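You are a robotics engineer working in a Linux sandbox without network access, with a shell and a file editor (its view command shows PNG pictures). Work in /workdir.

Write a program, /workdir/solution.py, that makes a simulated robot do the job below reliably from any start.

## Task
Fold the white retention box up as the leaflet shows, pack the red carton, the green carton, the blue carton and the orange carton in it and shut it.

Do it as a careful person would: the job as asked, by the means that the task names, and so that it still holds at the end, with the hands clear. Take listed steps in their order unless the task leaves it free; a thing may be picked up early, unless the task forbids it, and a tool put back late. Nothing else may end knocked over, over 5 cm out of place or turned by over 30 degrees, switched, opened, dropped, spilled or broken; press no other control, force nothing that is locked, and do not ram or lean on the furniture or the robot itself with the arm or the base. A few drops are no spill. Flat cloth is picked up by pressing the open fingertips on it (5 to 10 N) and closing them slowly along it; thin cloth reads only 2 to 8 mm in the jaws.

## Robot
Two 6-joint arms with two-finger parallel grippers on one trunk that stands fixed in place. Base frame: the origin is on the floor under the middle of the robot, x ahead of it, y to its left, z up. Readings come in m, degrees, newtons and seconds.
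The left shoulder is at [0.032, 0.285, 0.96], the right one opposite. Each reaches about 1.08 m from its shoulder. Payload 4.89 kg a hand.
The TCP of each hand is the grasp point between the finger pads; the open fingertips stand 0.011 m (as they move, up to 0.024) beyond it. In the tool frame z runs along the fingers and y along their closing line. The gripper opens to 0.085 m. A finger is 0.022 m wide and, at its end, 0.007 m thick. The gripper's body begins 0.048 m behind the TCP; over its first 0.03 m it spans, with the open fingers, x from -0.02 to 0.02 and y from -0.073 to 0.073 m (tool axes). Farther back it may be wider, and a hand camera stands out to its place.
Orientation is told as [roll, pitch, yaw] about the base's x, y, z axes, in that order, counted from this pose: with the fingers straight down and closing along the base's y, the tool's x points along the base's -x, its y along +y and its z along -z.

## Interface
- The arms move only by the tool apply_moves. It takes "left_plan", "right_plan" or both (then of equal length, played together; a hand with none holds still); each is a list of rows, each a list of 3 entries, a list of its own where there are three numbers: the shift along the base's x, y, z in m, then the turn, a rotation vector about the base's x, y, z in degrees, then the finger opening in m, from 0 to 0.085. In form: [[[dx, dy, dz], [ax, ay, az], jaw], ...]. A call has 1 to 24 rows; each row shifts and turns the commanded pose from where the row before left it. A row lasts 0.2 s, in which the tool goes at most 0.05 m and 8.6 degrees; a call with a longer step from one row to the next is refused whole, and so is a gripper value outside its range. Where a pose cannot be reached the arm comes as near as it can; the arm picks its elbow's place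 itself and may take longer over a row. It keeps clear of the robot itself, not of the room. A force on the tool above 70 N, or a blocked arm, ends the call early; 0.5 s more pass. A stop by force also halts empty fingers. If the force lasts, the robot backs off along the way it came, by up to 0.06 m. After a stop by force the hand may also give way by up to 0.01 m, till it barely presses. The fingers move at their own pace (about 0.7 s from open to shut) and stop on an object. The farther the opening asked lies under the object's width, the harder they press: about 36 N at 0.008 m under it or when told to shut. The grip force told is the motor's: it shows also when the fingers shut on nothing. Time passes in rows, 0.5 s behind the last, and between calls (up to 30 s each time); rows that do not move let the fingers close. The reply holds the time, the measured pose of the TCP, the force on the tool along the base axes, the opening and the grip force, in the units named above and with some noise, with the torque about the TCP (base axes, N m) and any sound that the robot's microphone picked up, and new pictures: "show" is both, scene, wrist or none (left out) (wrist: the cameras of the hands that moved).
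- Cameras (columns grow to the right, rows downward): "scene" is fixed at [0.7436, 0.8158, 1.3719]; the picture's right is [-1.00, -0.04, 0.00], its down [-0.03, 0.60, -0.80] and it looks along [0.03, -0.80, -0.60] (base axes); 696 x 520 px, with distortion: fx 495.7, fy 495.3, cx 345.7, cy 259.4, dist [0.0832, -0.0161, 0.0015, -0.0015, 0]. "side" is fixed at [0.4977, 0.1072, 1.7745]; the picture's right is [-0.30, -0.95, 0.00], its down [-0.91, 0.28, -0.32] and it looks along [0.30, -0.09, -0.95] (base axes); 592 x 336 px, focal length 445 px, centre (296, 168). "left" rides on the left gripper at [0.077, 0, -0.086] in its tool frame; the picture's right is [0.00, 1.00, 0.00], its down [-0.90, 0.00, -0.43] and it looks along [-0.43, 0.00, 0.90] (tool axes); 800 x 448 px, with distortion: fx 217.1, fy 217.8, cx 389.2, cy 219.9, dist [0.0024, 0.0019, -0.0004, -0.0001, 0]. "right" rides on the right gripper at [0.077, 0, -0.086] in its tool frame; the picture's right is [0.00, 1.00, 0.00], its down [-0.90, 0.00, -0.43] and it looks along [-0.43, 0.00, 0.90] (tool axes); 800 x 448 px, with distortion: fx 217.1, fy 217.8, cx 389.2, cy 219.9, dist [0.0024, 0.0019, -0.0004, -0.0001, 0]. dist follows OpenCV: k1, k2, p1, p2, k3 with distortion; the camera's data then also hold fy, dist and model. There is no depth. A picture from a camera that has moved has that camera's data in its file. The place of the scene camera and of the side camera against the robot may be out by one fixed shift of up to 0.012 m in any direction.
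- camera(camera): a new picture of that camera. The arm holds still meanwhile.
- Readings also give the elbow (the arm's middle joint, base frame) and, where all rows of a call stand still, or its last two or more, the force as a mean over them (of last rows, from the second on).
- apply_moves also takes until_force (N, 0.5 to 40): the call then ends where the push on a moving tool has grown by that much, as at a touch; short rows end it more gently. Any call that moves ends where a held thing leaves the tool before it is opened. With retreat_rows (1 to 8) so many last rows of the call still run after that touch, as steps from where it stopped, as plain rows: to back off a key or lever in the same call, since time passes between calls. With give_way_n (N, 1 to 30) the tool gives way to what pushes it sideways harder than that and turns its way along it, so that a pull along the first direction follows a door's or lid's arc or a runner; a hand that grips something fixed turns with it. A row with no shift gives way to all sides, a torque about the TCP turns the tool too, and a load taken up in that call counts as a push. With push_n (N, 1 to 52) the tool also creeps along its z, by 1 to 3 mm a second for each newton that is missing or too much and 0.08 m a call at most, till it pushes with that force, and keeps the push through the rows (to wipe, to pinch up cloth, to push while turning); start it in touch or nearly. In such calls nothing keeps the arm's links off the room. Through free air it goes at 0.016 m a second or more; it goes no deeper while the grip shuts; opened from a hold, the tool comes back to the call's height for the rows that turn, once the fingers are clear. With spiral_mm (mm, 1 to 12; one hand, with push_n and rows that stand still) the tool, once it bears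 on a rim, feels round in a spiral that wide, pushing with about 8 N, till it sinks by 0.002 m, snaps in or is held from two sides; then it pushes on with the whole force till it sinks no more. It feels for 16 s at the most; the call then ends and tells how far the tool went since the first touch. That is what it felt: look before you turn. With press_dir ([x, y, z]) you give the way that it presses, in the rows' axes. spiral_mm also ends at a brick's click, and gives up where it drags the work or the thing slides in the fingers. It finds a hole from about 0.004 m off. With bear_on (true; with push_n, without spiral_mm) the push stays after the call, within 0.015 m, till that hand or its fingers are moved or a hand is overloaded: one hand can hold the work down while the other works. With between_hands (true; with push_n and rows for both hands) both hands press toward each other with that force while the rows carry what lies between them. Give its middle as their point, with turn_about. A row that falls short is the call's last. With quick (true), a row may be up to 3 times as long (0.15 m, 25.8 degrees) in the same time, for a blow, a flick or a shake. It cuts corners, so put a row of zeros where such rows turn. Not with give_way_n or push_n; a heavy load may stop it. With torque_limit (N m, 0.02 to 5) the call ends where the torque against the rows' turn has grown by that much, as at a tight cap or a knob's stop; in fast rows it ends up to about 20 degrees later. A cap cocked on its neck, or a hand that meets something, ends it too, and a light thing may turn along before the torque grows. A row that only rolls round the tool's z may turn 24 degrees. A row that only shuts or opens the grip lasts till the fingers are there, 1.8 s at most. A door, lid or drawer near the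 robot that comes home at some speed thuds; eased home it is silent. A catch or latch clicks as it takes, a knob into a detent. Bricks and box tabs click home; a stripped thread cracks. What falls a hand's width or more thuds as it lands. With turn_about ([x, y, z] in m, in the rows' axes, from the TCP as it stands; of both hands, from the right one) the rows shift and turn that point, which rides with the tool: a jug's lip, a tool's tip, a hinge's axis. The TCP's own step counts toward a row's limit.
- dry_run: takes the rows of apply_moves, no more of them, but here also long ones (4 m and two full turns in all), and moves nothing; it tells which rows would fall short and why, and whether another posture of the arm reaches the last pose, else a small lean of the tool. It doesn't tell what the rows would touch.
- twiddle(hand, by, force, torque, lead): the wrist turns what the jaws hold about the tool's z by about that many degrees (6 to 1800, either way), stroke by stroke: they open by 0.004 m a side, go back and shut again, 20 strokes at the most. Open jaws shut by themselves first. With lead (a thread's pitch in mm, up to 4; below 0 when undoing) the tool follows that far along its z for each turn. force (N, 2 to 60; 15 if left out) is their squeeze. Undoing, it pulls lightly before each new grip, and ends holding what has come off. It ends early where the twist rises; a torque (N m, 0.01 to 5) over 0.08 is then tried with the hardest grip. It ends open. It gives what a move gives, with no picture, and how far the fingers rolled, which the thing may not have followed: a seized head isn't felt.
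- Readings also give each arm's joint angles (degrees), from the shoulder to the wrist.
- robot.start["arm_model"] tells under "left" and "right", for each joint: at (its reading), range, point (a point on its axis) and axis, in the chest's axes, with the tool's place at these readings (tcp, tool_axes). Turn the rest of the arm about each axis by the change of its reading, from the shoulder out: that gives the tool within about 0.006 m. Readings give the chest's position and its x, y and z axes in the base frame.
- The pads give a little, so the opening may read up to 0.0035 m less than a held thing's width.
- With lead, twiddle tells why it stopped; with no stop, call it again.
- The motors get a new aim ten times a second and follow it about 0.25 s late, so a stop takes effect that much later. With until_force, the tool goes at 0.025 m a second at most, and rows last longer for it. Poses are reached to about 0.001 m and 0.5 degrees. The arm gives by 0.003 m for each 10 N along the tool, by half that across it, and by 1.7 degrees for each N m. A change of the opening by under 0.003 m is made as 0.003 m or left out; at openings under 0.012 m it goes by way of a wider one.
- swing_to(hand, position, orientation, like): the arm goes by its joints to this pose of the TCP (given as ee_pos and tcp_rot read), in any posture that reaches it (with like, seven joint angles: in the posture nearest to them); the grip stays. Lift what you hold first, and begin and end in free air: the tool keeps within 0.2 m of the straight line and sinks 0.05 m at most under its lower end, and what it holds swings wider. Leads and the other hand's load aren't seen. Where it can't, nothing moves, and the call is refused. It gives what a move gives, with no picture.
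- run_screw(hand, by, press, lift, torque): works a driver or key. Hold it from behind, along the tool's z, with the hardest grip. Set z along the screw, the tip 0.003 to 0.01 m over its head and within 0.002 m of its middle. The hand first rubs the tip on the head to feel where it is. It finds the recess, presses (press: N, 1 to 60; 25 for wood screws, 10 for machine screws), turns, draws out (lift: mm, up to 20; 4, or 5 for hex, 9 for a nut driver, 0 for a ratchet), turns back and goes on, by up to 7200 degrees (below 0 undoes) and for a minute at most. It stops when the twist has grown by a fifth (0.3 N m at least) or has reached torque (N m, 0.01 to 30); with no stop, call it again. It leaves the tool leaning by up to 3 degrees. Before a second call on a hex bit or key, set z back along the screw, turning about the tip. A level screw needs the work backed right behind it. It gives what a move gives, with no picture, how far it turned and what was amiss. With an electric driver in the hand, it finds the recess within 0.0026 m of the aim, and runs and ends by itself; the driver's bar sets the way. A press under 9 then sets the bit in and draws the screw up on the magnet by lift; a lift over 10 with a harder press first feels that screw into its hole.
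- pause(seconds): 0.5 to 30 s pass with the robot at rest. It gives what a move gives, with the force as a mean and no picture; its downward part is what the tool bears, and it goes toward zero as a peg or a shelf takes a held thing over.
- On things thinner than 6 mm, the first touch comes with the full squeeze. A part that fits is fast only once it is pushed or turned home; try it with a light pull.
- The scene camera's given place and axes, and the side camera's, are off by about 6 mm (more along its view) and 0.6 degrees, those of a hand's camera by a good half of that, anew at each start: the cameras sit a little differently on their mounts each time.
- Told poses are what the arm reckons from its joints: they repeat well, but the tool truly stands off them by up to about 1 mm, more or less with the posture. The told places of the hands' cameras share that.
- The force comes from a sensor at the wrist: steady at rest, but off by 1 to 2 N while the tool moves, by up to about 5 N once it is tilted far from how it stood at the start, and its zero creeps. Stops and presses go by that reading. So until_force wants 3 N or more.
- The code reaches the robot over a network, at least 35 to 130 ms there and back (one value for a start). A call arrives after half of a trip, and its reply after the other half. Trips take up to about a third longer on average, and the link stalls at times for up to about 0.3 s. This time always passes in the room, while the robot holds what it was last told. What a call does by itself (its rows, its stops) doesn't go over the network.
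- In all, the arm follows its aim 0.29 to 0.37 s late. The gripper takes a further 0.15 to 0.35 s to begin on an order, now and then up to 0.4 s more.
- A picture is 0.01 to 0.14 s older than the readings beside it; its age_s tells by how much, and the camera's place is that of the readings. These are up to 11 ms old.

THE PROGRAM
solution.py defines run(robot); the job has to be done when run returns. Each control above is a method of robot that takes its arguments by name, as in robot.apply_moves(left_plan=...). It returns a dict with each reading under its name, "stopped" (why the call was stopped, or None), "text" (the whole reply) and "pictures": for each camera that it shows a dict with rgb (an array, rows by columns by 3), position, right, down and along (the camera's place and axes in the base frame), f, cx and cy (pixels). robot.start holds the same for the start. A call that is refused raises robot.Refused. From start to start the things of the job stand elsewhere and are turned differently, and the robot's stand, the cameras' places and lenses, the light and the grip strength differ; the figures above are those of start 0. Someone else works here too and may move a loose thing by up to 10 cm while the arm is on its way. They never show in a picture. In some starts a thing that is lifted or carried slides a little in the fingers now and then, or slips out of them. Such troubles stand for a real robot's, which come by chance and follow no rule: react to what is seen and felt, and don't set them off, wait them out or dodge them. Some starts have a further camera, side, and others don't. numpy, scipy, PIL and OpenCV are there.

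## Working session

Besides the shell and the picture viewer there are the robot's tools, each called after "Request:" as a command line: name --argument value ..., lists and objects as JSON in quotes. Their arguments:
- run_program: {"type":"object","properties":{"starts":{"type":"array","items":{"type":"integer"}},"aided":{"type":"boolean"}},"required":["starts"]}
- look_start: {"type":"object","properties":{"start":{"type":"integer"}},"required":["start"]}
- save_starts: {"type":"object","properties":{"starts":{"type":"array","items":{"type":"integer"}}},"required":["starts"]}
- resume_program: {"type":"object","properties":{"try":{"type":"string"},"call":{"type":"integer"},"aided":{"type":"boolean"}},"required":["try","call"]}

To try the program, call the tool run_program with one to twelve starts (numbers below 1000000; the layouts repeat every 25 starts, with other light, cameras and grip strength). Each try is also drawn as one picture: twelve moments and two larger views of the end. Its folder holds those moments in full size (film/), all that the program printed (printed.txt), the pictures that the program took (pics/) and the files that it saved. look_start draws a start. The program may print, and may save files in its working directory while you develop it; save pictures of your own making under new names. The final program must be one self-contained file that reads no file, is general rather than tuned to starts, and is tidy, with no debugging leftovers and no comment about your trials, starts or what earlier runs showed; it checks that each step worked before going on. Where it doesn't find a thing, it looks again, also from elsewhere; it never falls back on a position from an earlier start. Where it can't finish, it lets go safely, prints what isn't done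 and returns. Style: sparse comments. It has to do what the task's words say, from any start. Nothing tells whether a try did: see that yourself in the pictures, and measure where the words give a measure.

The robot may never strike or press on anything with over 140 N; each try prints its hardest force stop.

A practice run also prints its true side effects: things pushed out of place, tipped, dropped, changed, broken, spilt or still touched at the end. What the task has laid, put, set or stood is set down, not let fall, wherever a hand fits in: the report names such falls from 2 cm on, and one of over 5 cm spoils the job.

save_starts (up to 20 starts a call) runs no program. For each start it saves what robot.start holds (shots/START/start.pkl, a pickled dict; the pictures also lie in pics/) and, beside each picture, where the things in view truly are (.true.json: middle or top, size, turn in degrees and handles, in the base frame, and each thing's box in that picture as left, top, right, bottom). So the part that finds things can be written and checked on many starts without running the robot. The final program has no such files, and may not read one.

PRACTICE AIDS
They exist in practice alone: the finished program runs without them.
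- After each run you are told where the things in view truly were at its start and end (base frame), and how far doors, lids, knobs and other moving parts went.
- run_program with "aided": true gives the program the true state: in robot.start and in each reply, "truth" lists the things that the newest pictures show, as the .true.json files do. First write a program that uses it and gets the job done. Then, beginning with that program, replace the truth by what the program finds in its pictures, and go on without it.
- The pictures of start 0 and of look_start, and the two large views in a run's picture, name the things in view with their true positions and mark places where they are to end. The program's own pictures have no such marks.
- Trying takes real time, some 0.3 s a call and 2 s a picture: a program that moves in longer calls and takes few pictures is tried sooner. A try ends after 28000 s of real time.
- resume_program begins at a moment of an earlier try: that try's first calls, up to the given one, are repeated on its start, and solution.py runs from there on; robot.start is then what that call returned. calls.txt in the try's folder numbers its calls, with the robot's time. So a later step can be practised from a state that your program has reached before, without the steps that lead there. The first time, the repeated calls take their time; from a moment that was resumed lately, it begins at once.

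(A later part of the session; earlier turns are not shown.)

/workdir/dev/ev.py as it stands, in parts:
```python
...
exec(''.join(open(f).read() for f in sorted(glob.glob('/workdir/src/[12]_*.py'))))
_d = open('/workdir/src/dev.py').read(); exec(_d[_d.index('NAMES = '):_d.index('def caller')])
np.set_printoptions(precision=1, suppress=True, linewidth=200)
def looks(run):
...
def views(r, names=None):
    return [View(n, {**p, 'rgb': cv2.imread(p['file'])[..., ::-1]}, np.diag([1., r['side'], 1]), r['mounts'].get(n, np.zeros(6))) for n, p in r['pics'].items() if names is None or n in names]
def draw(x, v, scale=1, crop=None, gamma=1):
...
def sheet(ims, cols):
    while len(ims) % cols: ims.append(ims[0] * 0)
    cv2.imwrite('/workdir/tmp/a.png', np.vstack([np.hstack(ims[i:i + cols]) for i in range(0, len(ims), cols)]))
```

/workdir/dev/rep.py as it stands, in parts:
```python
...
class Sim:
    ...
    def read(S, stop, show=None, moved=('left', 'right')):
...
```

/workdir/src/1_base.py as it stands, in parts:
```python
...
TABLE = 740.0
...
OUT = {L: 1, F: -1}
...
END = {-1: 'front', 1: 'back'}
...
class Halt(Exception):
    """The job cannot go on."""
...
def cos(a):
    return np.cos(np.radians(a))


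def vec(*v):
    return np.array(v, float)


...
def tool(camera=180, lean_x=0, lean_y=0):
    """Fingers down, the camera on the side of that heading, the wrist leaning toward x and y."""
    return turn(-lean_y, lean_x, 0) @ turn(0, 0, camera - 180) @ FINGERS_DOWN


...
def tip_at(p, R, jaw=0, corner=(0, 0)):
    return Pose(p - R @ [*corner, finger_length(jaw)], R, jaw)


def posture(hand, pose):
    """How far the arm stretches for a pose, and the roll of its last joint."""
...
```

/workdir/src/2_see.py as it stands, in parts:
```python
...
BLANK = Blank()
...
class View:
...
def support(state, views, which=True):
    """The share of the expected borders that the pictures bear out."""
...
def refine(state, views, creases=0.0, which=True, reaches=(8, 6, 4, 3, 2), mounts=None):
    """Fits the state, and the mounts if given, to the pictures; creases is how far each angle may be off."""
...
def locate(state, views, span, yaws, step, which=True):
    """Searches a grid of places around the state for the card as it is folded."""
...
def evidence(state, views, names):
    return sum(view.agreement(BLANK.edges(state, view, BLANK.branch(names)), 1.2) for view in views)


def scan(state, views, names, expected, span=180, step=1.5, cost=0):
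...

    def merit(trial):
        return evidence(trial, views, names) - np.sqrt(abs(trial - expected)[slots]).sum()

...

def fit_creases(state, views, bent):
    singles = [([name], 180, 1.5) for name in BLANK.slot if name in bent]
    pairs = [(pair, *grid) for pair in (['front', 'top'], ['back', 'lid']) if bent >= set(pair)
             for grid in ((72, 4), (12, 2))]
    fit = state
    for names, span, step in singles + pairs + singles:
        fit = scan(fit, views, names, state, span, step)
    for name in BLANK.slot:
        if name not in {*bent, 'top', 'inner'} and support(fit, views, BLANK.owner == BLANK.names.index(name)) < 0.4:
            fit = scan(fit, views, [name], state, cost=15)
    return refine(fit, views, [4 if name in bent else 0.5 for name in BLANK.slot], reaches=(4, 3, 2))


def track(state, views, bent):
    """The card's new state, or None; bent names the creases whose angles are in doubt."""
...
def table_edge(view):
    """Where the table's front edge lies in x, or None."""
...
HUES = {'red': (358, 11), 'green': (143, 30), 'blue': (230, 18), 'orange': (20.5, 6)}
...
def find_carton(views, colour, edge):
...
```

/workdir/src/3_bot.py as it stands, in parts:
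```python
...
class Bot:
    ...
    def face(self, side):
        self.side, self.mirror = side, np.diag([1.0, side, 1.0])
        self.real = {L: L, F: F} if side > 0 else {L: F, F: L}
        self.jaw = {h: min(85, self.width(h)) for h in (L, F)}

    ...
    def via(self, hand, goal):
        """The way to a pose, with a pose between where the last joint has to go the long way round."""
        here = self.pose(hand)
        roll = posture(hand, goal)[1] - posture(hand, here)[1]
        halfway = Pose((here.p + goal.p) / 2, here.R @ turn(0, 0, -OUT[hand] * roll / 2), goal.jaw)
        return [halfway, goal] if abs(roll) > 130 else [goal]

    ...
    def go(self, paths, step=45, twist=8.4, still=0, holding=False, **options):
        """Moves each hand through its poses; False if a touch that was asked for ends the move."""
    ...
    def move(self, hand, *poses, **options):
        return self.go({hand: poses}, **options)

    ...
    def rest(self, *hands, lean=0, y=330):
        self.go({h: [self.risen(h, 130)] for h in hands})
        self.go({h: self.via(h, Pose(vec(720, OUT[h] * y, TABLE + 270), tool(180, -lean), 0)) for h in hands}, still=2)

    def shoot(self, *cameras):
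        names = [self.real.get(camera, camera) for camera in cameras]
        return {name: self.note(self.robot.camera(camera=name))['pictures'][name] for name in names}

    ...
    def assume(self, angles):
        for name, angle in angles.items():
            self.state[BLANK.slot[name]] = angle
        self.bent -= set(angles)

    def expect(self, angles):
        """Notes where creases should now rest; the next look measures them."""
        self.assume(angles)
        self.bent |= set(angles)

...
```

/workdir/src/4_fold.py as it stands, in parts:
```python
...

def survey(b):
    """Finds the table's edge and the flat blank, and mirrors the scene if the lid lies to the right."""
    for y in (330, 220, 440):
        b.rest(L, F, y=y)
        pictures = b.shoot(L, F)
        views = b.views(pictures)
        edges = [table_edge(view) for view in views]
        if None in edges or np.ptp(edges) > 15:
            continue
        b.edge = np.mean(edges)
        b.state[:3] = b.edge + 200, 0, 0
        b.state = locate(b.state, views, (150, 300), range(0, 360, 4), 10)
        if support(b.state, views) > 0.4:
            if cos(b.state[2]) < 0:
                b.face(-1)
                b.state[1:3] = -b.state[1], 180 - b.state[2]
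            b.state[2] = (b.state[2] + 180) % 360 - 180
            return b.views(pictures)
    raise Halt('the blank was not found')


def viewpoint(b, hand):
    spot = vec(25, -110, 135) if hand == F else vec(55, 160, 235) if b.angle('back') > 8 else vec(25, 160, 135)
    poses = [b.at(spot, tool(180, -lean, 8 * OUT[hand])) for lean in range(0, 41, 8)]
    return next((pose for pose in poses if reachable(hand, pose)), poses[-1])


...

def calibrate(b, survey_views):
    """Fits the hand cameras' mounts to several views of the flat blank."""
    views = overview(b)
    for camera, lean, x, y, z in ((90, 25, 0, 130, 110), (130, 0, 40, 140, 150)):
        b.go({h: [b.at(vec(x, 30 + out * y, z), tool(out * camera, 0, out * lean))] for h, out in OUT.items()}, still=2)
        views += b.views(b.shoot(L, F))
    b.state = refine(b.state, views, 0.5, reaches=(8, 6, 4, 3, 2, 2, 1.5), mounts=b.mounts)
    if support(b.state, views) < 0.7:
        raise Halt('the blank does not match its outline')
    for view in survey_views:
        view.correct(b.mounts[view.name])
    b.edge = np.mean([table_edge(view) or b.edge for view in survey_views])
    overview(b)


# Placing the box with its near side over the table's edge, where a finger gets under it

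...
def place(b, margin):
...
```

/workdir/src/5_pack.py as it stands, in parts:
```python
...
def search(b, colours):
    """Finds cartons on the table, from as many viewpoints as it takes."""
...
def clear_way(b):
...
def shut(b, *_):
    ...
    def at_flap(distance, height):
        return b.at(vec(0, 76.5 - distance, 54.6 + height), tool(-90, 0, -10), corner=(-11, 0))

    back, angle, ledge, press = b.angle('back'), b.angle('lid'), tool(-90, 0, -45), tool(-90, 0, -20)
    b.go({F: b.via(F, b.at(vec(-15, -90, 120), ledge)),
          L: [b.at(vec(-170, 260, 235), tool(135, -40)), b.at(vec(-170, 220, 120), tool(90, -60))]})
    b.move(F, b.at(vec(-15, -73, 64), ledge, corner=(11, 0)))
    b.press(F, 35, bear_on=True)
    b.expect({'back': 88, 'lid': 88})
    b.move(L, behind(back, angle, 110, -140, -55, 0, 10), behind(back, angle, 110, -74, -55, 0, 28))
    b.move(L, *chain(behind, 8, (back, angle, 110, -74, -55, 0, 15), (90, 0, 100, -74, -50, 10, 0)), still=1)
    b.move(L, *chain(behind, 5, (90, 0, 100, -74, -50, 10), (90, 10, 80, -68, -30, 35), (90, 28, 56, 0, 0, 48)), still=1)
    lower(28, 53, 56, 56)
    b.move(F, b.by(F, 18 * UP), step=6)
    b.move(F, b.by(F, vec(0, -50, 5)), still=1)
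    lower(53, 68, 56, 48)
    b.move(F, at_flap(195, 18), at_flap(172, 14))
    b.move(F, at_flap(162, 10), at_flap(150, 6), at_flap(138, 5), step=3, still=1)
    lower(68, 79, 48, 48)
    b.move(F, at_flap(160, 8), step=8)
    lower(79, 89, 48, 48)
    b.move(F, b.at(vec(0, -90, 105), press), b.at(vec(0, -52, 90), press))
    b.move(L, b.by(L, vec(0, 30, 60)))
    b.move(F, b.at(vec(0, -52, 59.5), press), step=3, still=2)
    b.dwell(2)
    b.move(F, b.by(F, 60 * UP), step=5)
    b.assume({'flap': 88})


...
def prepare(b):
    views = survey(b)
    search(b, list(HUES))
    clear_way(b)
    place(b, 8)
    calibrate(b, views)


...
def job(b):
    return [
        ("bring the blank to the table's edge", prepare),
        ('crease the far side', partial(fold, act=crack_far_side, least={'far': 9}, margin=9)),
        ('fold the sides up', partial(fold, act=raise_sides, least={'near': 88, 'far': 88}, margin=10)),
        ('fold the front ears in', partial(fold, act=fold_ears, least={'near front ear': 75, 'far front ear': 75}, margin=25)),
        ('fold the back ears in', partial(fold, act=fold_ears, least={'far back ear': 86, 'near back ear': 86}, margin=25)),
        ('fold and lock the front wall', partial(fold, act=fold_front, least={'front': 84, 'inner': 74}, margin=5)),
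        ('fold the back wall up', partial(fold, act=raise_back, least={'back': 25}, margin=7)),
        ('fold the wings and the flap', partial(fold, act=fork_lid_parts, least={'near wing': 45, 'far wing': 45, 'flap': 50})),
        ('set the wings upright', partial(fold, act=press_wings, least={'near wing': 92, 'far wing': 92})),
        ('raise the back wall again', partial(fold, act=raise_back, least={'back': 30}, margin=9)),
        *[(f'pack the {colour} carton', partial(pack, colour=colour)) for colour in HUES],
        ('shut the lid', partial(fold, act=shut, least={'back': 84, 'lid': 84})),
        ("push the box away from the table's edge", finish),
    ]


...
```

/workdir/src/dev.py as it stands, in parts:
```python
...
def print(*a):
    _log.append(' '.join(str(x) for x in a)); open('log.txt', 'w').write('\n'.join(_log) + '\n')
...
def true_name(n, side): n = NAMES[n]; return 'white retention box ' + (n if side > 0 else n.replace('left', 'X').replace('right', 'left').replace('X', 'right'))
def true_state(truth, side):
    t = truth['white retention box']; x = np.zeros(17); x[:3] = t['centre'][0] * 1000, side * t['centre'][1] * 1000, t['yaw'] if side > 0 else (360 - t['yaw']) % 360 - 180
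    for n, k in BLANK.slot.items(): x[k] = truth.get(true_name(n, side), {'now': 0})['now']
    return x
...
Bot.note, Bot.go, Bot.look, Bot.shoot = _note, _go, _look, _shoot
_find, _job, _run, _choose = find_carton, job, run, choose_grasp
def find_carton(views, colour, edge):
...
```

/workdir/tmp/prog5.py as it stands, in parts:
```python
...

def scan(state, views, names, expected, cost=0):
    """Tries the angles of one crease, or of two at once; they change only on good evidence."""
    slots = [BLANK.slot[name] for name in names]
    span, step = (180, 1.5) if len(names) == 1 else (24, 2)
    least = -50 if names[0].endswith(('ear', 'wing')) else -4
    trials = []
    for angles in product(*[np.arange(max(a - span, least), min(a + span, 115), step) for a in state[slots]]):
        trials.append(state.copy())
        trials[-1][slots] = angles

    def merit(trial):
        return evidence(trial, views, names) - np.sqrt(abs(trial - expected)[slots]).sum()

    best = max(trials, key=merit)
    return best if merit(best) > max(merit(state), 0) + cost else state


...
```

```bash
cd /workdir; ./summ 063; for d in runs/063_*; do echo "${d: -3} $(grep '^L.*fold_front' $d/log.txt | head -1 | sed 's/.*err//; s/  */ /g' | cut -c1-18) $(grep '\. tuck\|\. seat.* l \|heard' $d/log.txt | sed -n '3,12p' | sed 's/.*tip \[ *[-0-9.]* *//; s/  */ /g; s/\[ /[/g; s/ \]/]/g; s/\] F//' | tr '\n' '|')"; done; wc -l tmp/e10?.txt; grep -h 'BAD\|FAIL' tmp/e10?.txt | cut -c1-140
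```

```text
063_start104 last 6 0:2 2:3 5:2 clicks 2 minsup 0.56 maxerr 4.9 
063_start109 last 6 0:2 2:3 clicks 2 minsup 0.61 maxerr 2.3 
063_start125 last 6 2:3 5:2 clicks 2 minsup 0.81 maxerr 1.9 
063_start141 last 6 0:2 2:2 5:2 clicks 2 minsup 0.52 maxerr 6.8 
063_start143 last 6 2:3 5:2 clicks 2 minsup 0.58 maxerr 4.6 
063_start144 last 6 2:3 clicks 2 minsup 0.57 maxerr 4.4 
104  [ 1.1 0.3 -0.4] f -59.3 27.1 [0.1 -0.5 3.7] w 37.6|-64.9 12.1 [-1.1 -0.5 -2.7] w 26.8|-73.4 16.7 [1.3 -0.3 -11.6] w 9.2|-73.4 16.5 [2.1 0. -11.6] w 9.2|-71. 73.9 [-0.6 5.6 0.5] w 0.0|-73.7 57.8 [-3.6 0.2 20.2] w 0.0| heard click, click|-73.9 54.4 [-9.8 3.1 45.3] w 0.0|
109  [ 0.3 0.2 -0.3] f -59.3 25.7 [-0.4 2.2 2.1] w 38.2|-65. 13.7 [0. 2.2 0.3] w 26.6|-74.1 15.6 [3.8 0.8 -9.2] w 9.4|-74.1 15.6 [3.8 1.1 -9.1] w 9.4|-70.9 74.1 [0.2 -0.2 0.] w 0.0|-72.1 57.3 [-2.7 0.9 19.2] w 0.0| heard click, click|-72.8 54.2 [-9.1 1.8 44.6] w 0.0|
125  [-0.2 -0.2 -0.4]  -59.2 25.9 [0.6 0.3 1.8] w 38.0|-65.1 13.6 [-0.2 3.2 -0.6] w 26.0|-73.4 15.9 [2.9 1.5 -8.5] w 9.2|-73.4 15.9 [2.6 1.8 -8.3] w 9.2|-71.3 73.2 [0.2 0.9 -0.9] w 0.0| heard click, click|-72.2 56. [-5.1 3.4 19.2] w 0.0|-73. 53.7 [-10.1 3.8 44.1] w 0.0|
141  [ 1. -1.2 -0.6] f -58.7 26.1 [-0.4 2.6 1.8] w 37.6|-65. 13.5 [0.4 3.5 1.1] w 26.5|-72.9 15.5 [4.7 4.2 -9.1] w 9.2|-72.9 15.5 [4.7 4.3 -8.9] w 9.2|-71.2 73.7 [-1.1 -0.4 0.3] w 0.0|-72.5 56.7 [-4.8 -0.9 18.9] w 0.0| heard click, click|-73. 53.4 [-12.1 2.4 44.9] w 0.0|
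143  [ 0.9 1.1 -0.1] f -59.1 26.2 [1.6 2.7 1.6] w 38.4|-64.9 14.1 [0.5 0.6 2.4] w 26.9|-73.9 15.4 [5. 0.2 -6.3] w 9.2|-73.9 15.4 [5.9 0.8 -7.4] w 9.2|-71.3 71.3 [-0.2 0.2 -0.4] w 0.0|-72.3 56.4 [-6.3 1.8 20.4] w 0.0| heard click, click|-73. 53.5 [-11. 2.5 45.7] w 0.0|
144  [-0.2 0.3 0.6] fr -59.3 26.1 [-1.6 2. 2.] w 38.0|-65.1 14.2 [1.1 -2. 1.5] w 26.7|-73.9 15.8 [1. -3. -7.4] w 9.3|-73.9 15.8 [1.3 -2.9 -7.8] w 9.3|-71.9 74.6 [0.3 -0.7 0.3] w 0.0|-71.6 56.7 [-4.7 1. 19.1] w 0.0| heard click, click|-72.9 53.9 [-9.4 2.3 44.6] w 0.0|
 116 tmp/e10a.txt
  60 tmp/e10b.txt
 176 total
053_start10 49 attempt 0.50 10s [-0.9  7.2 -0.3] lid=87(29) flap=91(59) BAD
053_start10 51 attempt 0.64 9s [ 1.9  1.9 -0.4] lid=87(28) flap=78(59) BAD
053_start12 47 attempt 0.61 11s [0.3 5.  0.5] BAD
053_start12 49 attempt 0.65 11s [ 1.7 -0.4  1. ] flap=91(58) BAD
053_start16 50 attempt 0.66 11s [-0.9  4.1 -0.1] lid=23(28) flap=66(60) BAD
053_start16 51 attempt 0.60 12s [ 0.4 -0.7 -0.3] lid=89(28) flap=21(60) BAD
053_start3 35 attempt 0.79 2s [ 0.2 -1.2 -0.4] lid=4(0) BAD
053_start3 42 attempt 0.82 2s [-0.2 -1.5 -0.2] lid=4(0) BAD
053_start3 51 attempt 0.78 2s [ 0.2 -1.5 -0.3] flap=106(88) BAD
059_start125 26 attempt 0.78 4s [-1.8 -1.  -0.4] top=43(57) inner=58(43) BAD
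059_start141 30 attempt 0.79 2s [ 0.9 -1.5 -0.2] lid=6(0) BAD
057_start109 29 attempt 0.83 2s [ 0.8 -1.  -0.3] top=39(57) inner=59(41) BAD
```

```bash
cd /workdir/dev; cat > e11.py <<'E'
from ev import *
r = looks(sys.argv[1])[int(sys.argv[2])]; V = views(r, (L, F)); tr = true_state(r['truth'], r['side']); print(r['bent'], '\n', list(BLANK.slot), '\n', r['state'], '\n', tr, [n for n in BLANK.slot if true_name(n, r['side']) in r['fresh']])
_scan = scan
def scan(state, views, names, *a, **k):
    s = _scan(state, views, names, *a, **k)
    if (s != state).any(): print('  ', state[:3], names, s[[BLANK.slot[n] for n in names]], '%.0f' % evidence(s, views, names))
    return s
_fc = fit_creases
def fit_creases(*a):
    s = _fc(*a); print(s, support(s, V)); return s
y = track(r['state'].copy(), V, r['bent'])
sheet([draw(y, v, 1) for v in V] + [draw(tr, v, 1) for v in V], 2)
E
python e11.py 053_start10 51; wc -l ../tmp/e10?.txt
```

```text
{'far wing', 'near wing', 'flap', 'back', 'lid'} 
 ['front', 'top', 'inner', 'back', 'lid', 'flap', 'near', 'near wing', 'near front ear', 'near back ear', 'far', 'far wing', 'far front ear', 'far back ear'] 
 [624.1 -21.3   0.4  91.4  94.1  99.6  88.   88.   90.   89.   90.   89.4  88.2  92.1  90.   89.7  85.9] 
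 [623.  -80.    3.   89.5  94.   85.2  36.5  28.1  59.   90.6  87.5  89.6  87.5  89.7  87.8  89.6  85.8] ['front', 'top', 'inner', 'lid', 'flap', 'near', 'near front ear', 'far', 'far wing', 'far front ear']
 116 ../tmp/e10a.txt
  60 ../tmp/e10b.txt
 176 total
```

```bash
cd /workdir/dev; sed -i 's/^y = track/import ev; ev.scan = scan; ev.fit_creases = fit_creases\ny = track/' e11.py; python e11.py 053_start10 51 | tail -n +5
```

```text
   [621.4 -17.8   2.5] ['back'] [92.] 71
   [621.4 -17.8   2.5] ['lid'] [99.5] 73
   [621.4 -17.8   2.5] ['flap'] [62.] 37
   [621.4 -17.8   2.5] ['near wing'] [80.5] 12
   [621.4 -17.8   2.5] ['front'] [15.5] 115
   [621.4 -17.8   2.5] ['near front ear'] [-2.] 79
   [621.4 -17.8   2.5] ['far front ear'] [82.] 51
[621.8 -19.5   2.7  15.4  94.1  99.6  91.6  99.2  61.9  88.6  82.5  -2.1  88.1  92.1  90.1  82.2  85.9] 0.5139082058414465
   [624.1 -21.3   0.4] ['back'] [92.] 78
   [624.1 -21.3   0.4] ['flap'] [53.] 19
   [624.1 -21.3   0.4] ['front'] [17.] 112
   [624.1 -21.3   0.4] ['near front ear'] [1.] 78
[622.6 -19.4   1.9  16.9  94.1  99.6  92.2  86.9  52.9  88.2  89.9   0.6  88.1  92.3  90.6  89.7  85.9] 0.5123780945236309
   [622.3 -39.    2.6] ['back'] [92.] 54
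   [622.3 -39.    2.6] ['lid'] [95.] 95
   [622.3 -39.    2.6] ['flap'] [18.5] 43
   [622.3 -39.    2.6] ['near front ear'] [-0.5] 43
   [622.3 -39.    2.6] ['far front ear'] [100.] 19
[622.1 -40.3   2.5  91.5  94.1  99.6  93.7  95.   19.7  89.2  90.2  -0.4  88.2  91.5  90.1  99.9  85.9] 0.4463615903975994
   [624.1 -77.8   2.6] ['back'] [92.] 202
   [624.1 -77.8   2.6] ['lid'] [87.5] 221
   [624.1 -77.8   2.6] ['flap'] [77.] 55
   [624.1 -77.8   2.6] ['front'] [89.] 178
[624.9 -78.1   2.6  88.4  93.3  98.8  93.3  86.6  77.9  88.1  89.9  89.4  88.3  92.3  90.6  89.7  85.9] 0.6388455538221529
```

View /workdir/tmp/a.png

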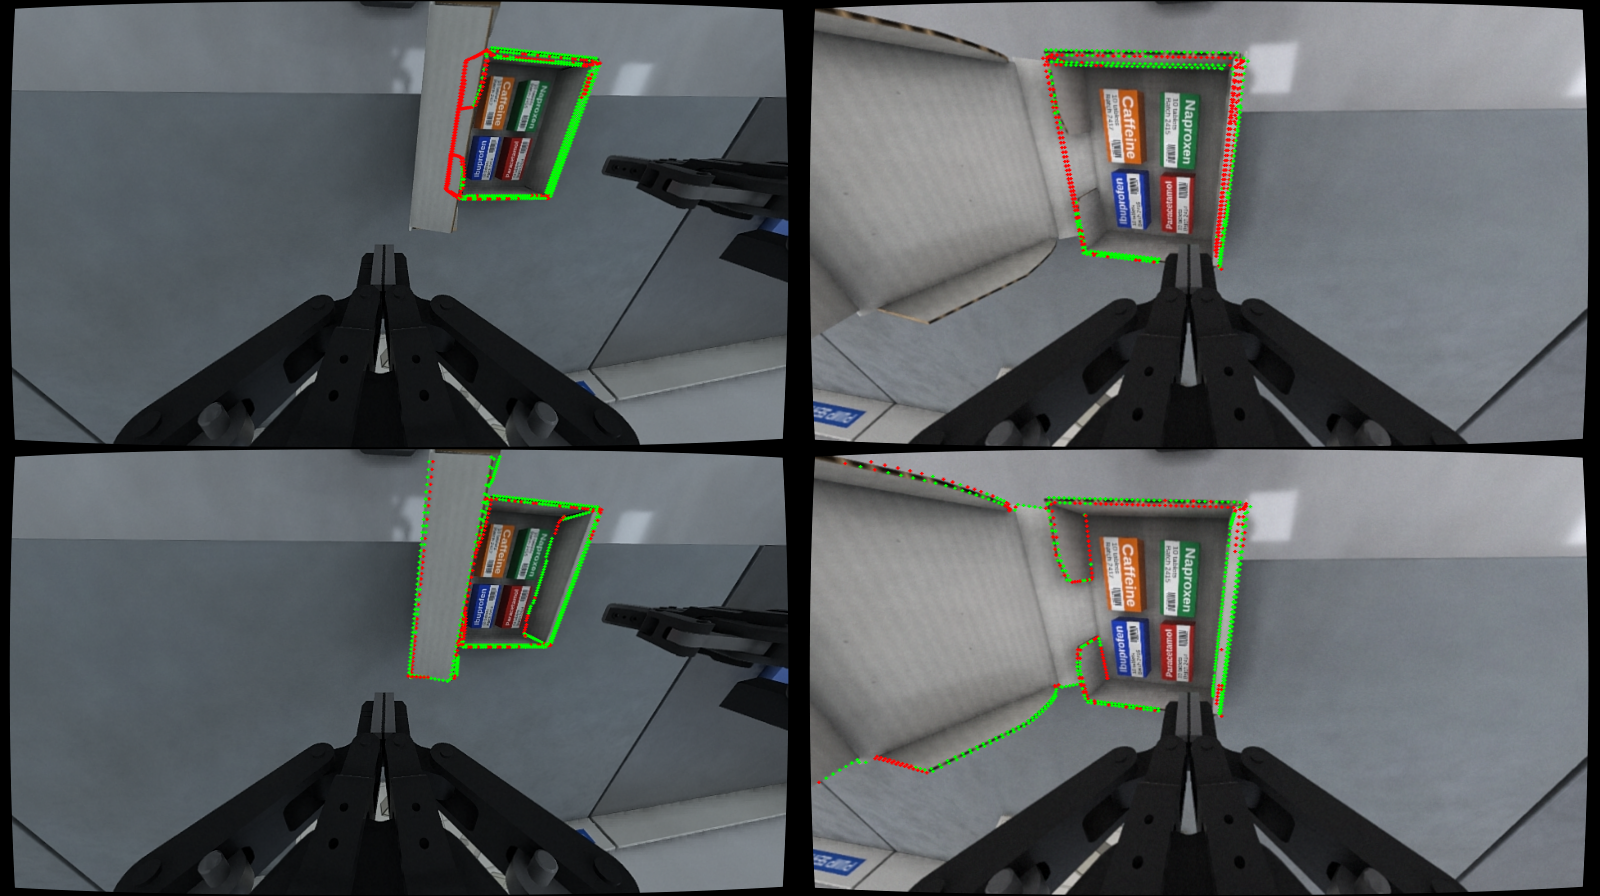

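```bash
cd /workdir; python - <<'E'
p='src/2_see.py'; s=open(p).read()
old=s[s.index("def scan("):s.index("    def merit(trial)")]
new='''def scan(state, views, names, expected, cost=0):
    """Tries the angles of one crease, or of two at once; they change only on good evidence."""
    slots = [BLANK.slot[name] for name in names]
    span, step = (180, 1.5) if len(names) == 1 else (24, 2)
    least = -50 if names[0].endswith(('ear', 'wing')) else -4
    ranges = [np.arange(max(a - span, least), min(a + span, 92 if name in END.values() else 115), step)
              for name, a in zip(names, state[slots])]
    trials = []
    for angles in product(*ranges):
        trials.append(state.copy())
        trials[-1][slots] = angles

'''
s=s.replace(old,new)
old=s[s.index("def fit_creases("):s.index("    for name in BLANK.slot:\n        if name not in {")]
new='''def fit_creases(state, views, bent):
    fit, singles = state, [[name] for name in BLANK.slot if name in bent]
    pairs = [pair for pair in (['front', 'top'], ['back', 'lid']) if bent >= set(pair)]
    for names in singles + pairs + singles:
        fit = scan(fit, views, names, state)
'''
s=s.replace(old,new); open(p,'w').write(s)
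p='src/5_pack.py'; s=open(p).read()
s=s.replace("    b.expect({'back': 88, 'lid': 88})\n    b.move(L, behind","    b.expect({'back': 42, 'lid': 28, 'flap': 59})\n    b.move(L, behind")
s=s.replace("""    b.assume({'flap': 88})
""","""    b.move(F, *b.via(F, viewpoint(b, F)), still=2)
    # A shut box has the outline of an open one, but hides the cartons.
    views = b.views(b.shoot(F))
    if not any(find_carton(views, colour, b.edge) for colour in ('red', 'green')):
        b.expect({'back': 88, 'lid': 92})
        b.assume({'flap': 88})
""")
s=s.replace("least={'back': 84, 'lid': 84}","least={'back': 80, 'lid': 84}")
open(p,'w').write(s)
E
for d in runs/063_* runs/059_*; do grep '^L.* sup' $d/log.txt | python -c "
import sys,re
for l in list(sys.stdin)[1:]:
    e=[abs(float(v)) for v in re.search(r'err \[([^\]]*)\]',l).group(1).split()]; s=float(re.search(r'sup ([\d.]+)',l).group(1))
    if max(e)>2.8 or s<0.62: print('${d: -12}', re.sub(' +',' ',l.strip())[:120])"; done
```

```text
063_start104 L7 attempt t=79 [634.9 -9.1 -4.5] sup 0.58 cpu 4 err [ 2.9 4.9 -0.5]
063_start104 L8 slide_flat t=86 [635.5 -9.4 -4.5] sup 0.64 cpu 3 err [ 3.5 4.6 -0.5] far=-4(0)
063_start104 L9 attempt t=103 [625.9 -15.1 -0.6] sup 0.57 cpu 4 err [2.9 4.9 0.4]
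063_start104 L10 calibrate t=109 [625.8 -15.2 -0.7] sup 0.56 cpu 3 err [2.8 4.8 0.3]
063_start141 L9 attempt t=102 [633. -4.2 -5.6] sup 0.56 cpu 3 err [ 0. 6.8 -0.6]
063_start141 L10 slide_flat t=107 [632.9 -4.6 -5.7] sup 0.74 cpu 1 err [-0.1 6.4 -0.7] far=-4(0)
063_start141 L11 attempt t=121 [621.1 -13.2 -1.1] sup 0.56 cpu 4 err [-0.9 6.8 -0.1] FBE=-8(0)
063_start141 L12 calibrate t=128 [622.1 -13.2 -1. ] sup 0.52 cpu 3 err [ 0.1 6.8 -0. ] FBE=-8(0)
063_start143 L7 attempt t=81 [682.6 -21.6 0.6] sup 0.60 cpu 4 err [ 4.6 -1.6 -0.4]
063_start143 L8 calibrate t=87 [682.6 -21.7 0.5] sup 0.58 cpu 4 err [ 4.6 -1.7 -0.5]
063_start144 L8 attempt t=90 [621.6 -17.3 -2.9] sup 0.57 cpu 5 err [-4.4 -1.3 0.1]
063_start144 L9 calibrate t=97 [621.9 -17.1 -2.9] sup 0.59 cpu 4 err [-4.1 -1.1 0.1]
059_start130 L4 attempt t=43 [620.9 -18.9 0.8] sup 0.50 cpu 6 err [-4.1 1.1 -0.2]
059_start130 L5 calibrate t=51 [621. -19.3 0.8] sup 0.51 cpu 6 err [-4. 0.7 -0.2]
059_start141 L9 attempt t=103 [619.8 -22. -0.7] sup 0.61 cpu 6 err [-1.2 -2. 0.3] top=-5(0)
059_start141 L10 calibrate t=111 [619.8 -22.3 -0.7] sup 0.61 cpu 3 err [-1.2 -2.3 0.3] top=-5(0)
059_start143 L7 attempt t=85 [682.9 -22.2 0.6] sup 0.60 cpu 5 err [ 4.9 -2.2 -0.4]
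059_start143 L8 calibrate t=92 [682.8 -22.1 0.5] sup 0.60 cpu 5 err [ 4.8 -2.1 -0.5]
059_start144 L8 attempt t=91 [634.2 -27.9 -3.4] sup 0.60 cpu 5 err [-3.8 -0.9 -0.4]
059_start144 L9 slide_flat t=98 [634. -28.8 -3.4] sup 0.69 cpu 4 err [-4. -1.8 -0.4] far=15(0)
059_start144 L10 attempt t=117 [618.3 -21.3 -1.1] sup 0.61 cpu 5 err [-3.7 -0.3 -0.1]
059_start144 L11 calibrate t=125 [618.2 -21.1 -1.1] sup 0.60 cpu 4 err [-3.8 -0.1 -0.1]
059_start145 L9 attempt t=104 [620.5 -16.3 0.8] sup 0.83 cpu 0 err [-2.5 3.7 -0.2]
059_start145 L10 calibrate t=107 [620.4 -16.5 0.8] sup 0.82 cpu 1 err [-2.6 3.5 -0.2]
059_start147 L8 slide_flat t=94 [633.4 -26.1 5.6] sup 0.78 cpu 0 err [-1.6 2.9 0.6] near=-7(-1)
```

```bash
cd /workdir; python - <<'E'
p='src/4_fold.py'; s=open(p).read()
old=s[s.index("def survey(b):"):s.index("def viewpoint(")]
new='''def calibrate(b, far_views):
    """Fits the hand cameras' mounts to several views of the flat blank; whether they then all agree."""
    views, mounts = [], dict(b.mounts)
    for camera, lean, x, y, z in ((180, 8, 40, 135, 150), (90, 25, 0, 130, 110), (130, 0, 40, 140, 150)):
        b.go({h: [tip_at(vec(660 + x, out * y, TABLE + z), tool(out * camera, 0, out * lean))] for h, out in OUT.items()},
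             still=2)
        views += b.views(b.shoot(L, F))
    state = locate(b.state, views, (16, 16), range(-4, 5, 2), 4)
    state = refine(state, views + far_views, 0.5, reaches=(8, 6, 4, 3, 2, 2, 1.5), mounts=mounts)
    if support(state, views) < 0.65:
        return False
    b.state, b.mounts = state, mounts
    b.edge = np.mean([table_edge(view) or b.edge for view in far_views])
    return True


def survey(b):
    """Finds the table's edge and the flat blank, and mirrors the scene if the lid lies to the right."""
    for y in (330, 220, 440, 330):
        b.rest(L, F, y=y)
        pictures = b.shoot(L, F)
        views = b.views(pictures)
        edges = [table_edge(view) for view in views]
        if None in edges or np.ptp(edges) > 20:
            continue
        b.edge = np.mean(edges)
        b.state[:3] = b.edge + 200, 0, 0
        b.state = locate(b.state, views, (150, 300), range(0, 360, 4), 10)
        if cos(b.state[2]) < 0:
            b.face(-b.side)
            b.state[1:3] = -b.state[1], 180 - b.state[2]
        b.state[2] = (b.state[2] + 180) % 360 - 180
        if calibrate(b, b.views(pictures)):
            return
    raise Halt('the blank was not found')


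'''
s=s.replace(old,new)
old=s[s.index("def calibrate(b, survey_views):"):s.index("# Placing the box")]
s=s.replace(old,'')
open(p,'w').write(s)
p='src/5_pack.py'; s=open(p).read()
s=s.replace('''    views = survey(b)
    search(b, list(HUES))
    clear_way(b)
    place(b, 8)
    calibrate(b, views)
''','''    survey(b)
    search(b, list(HUES))
    clear_way(b)
    place(b, 8)
''')
open(p,'w').write(s)
p='src/dev.py'; s=open(p).read()
s=s.replace("_find, _job,","""_cal = calibrate
def calibrate(b, v):
    t = time.process_time(); ok = _cal(b, v); print('  calibrated', ok, 'cpu %.0f' % (time.process_time() - t), 'edge %.1f' % b.edge, 'far sup %.2f' % support(b.state, v), 'error', TRUTH and (b.state - true_state(TRUTH, b.side))[:3], b.mounts); return ok
_find, _job,""")
open(p,'w').write(s)
E
src/build dev stop=1; python - <<'E'
exec(open('/workdir/src/1_base.py').read())
for camera, lean, x, y, z in ((180, 8, 40, 135, 150), (90, 25, 0, 130, 110), (130, 0, 40, 140, 150)):
    print([posture(h, tip_at(vec(660 + x, out * y, TABLE + z), tool(out * camera, 0, out * lean))) for h, out in OUT.items()])
E
```

```text
[(np.float64(604.3785285363005), np.float64(10.007688757464035)), (np.float64(604.3785285363005), np.float64(10.00768875746402))]
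[(np.float64(527.067319669358), np.float64(-85.48862920509967)), (np.float64(527.067319669358), np.float64(-85.4886292050997))]
[(np.float64(617.7805286531266), np.float64(-37.42966447831108)), (np.float64(617.7805286531266), np.float64(-37.42966447831109))]
```

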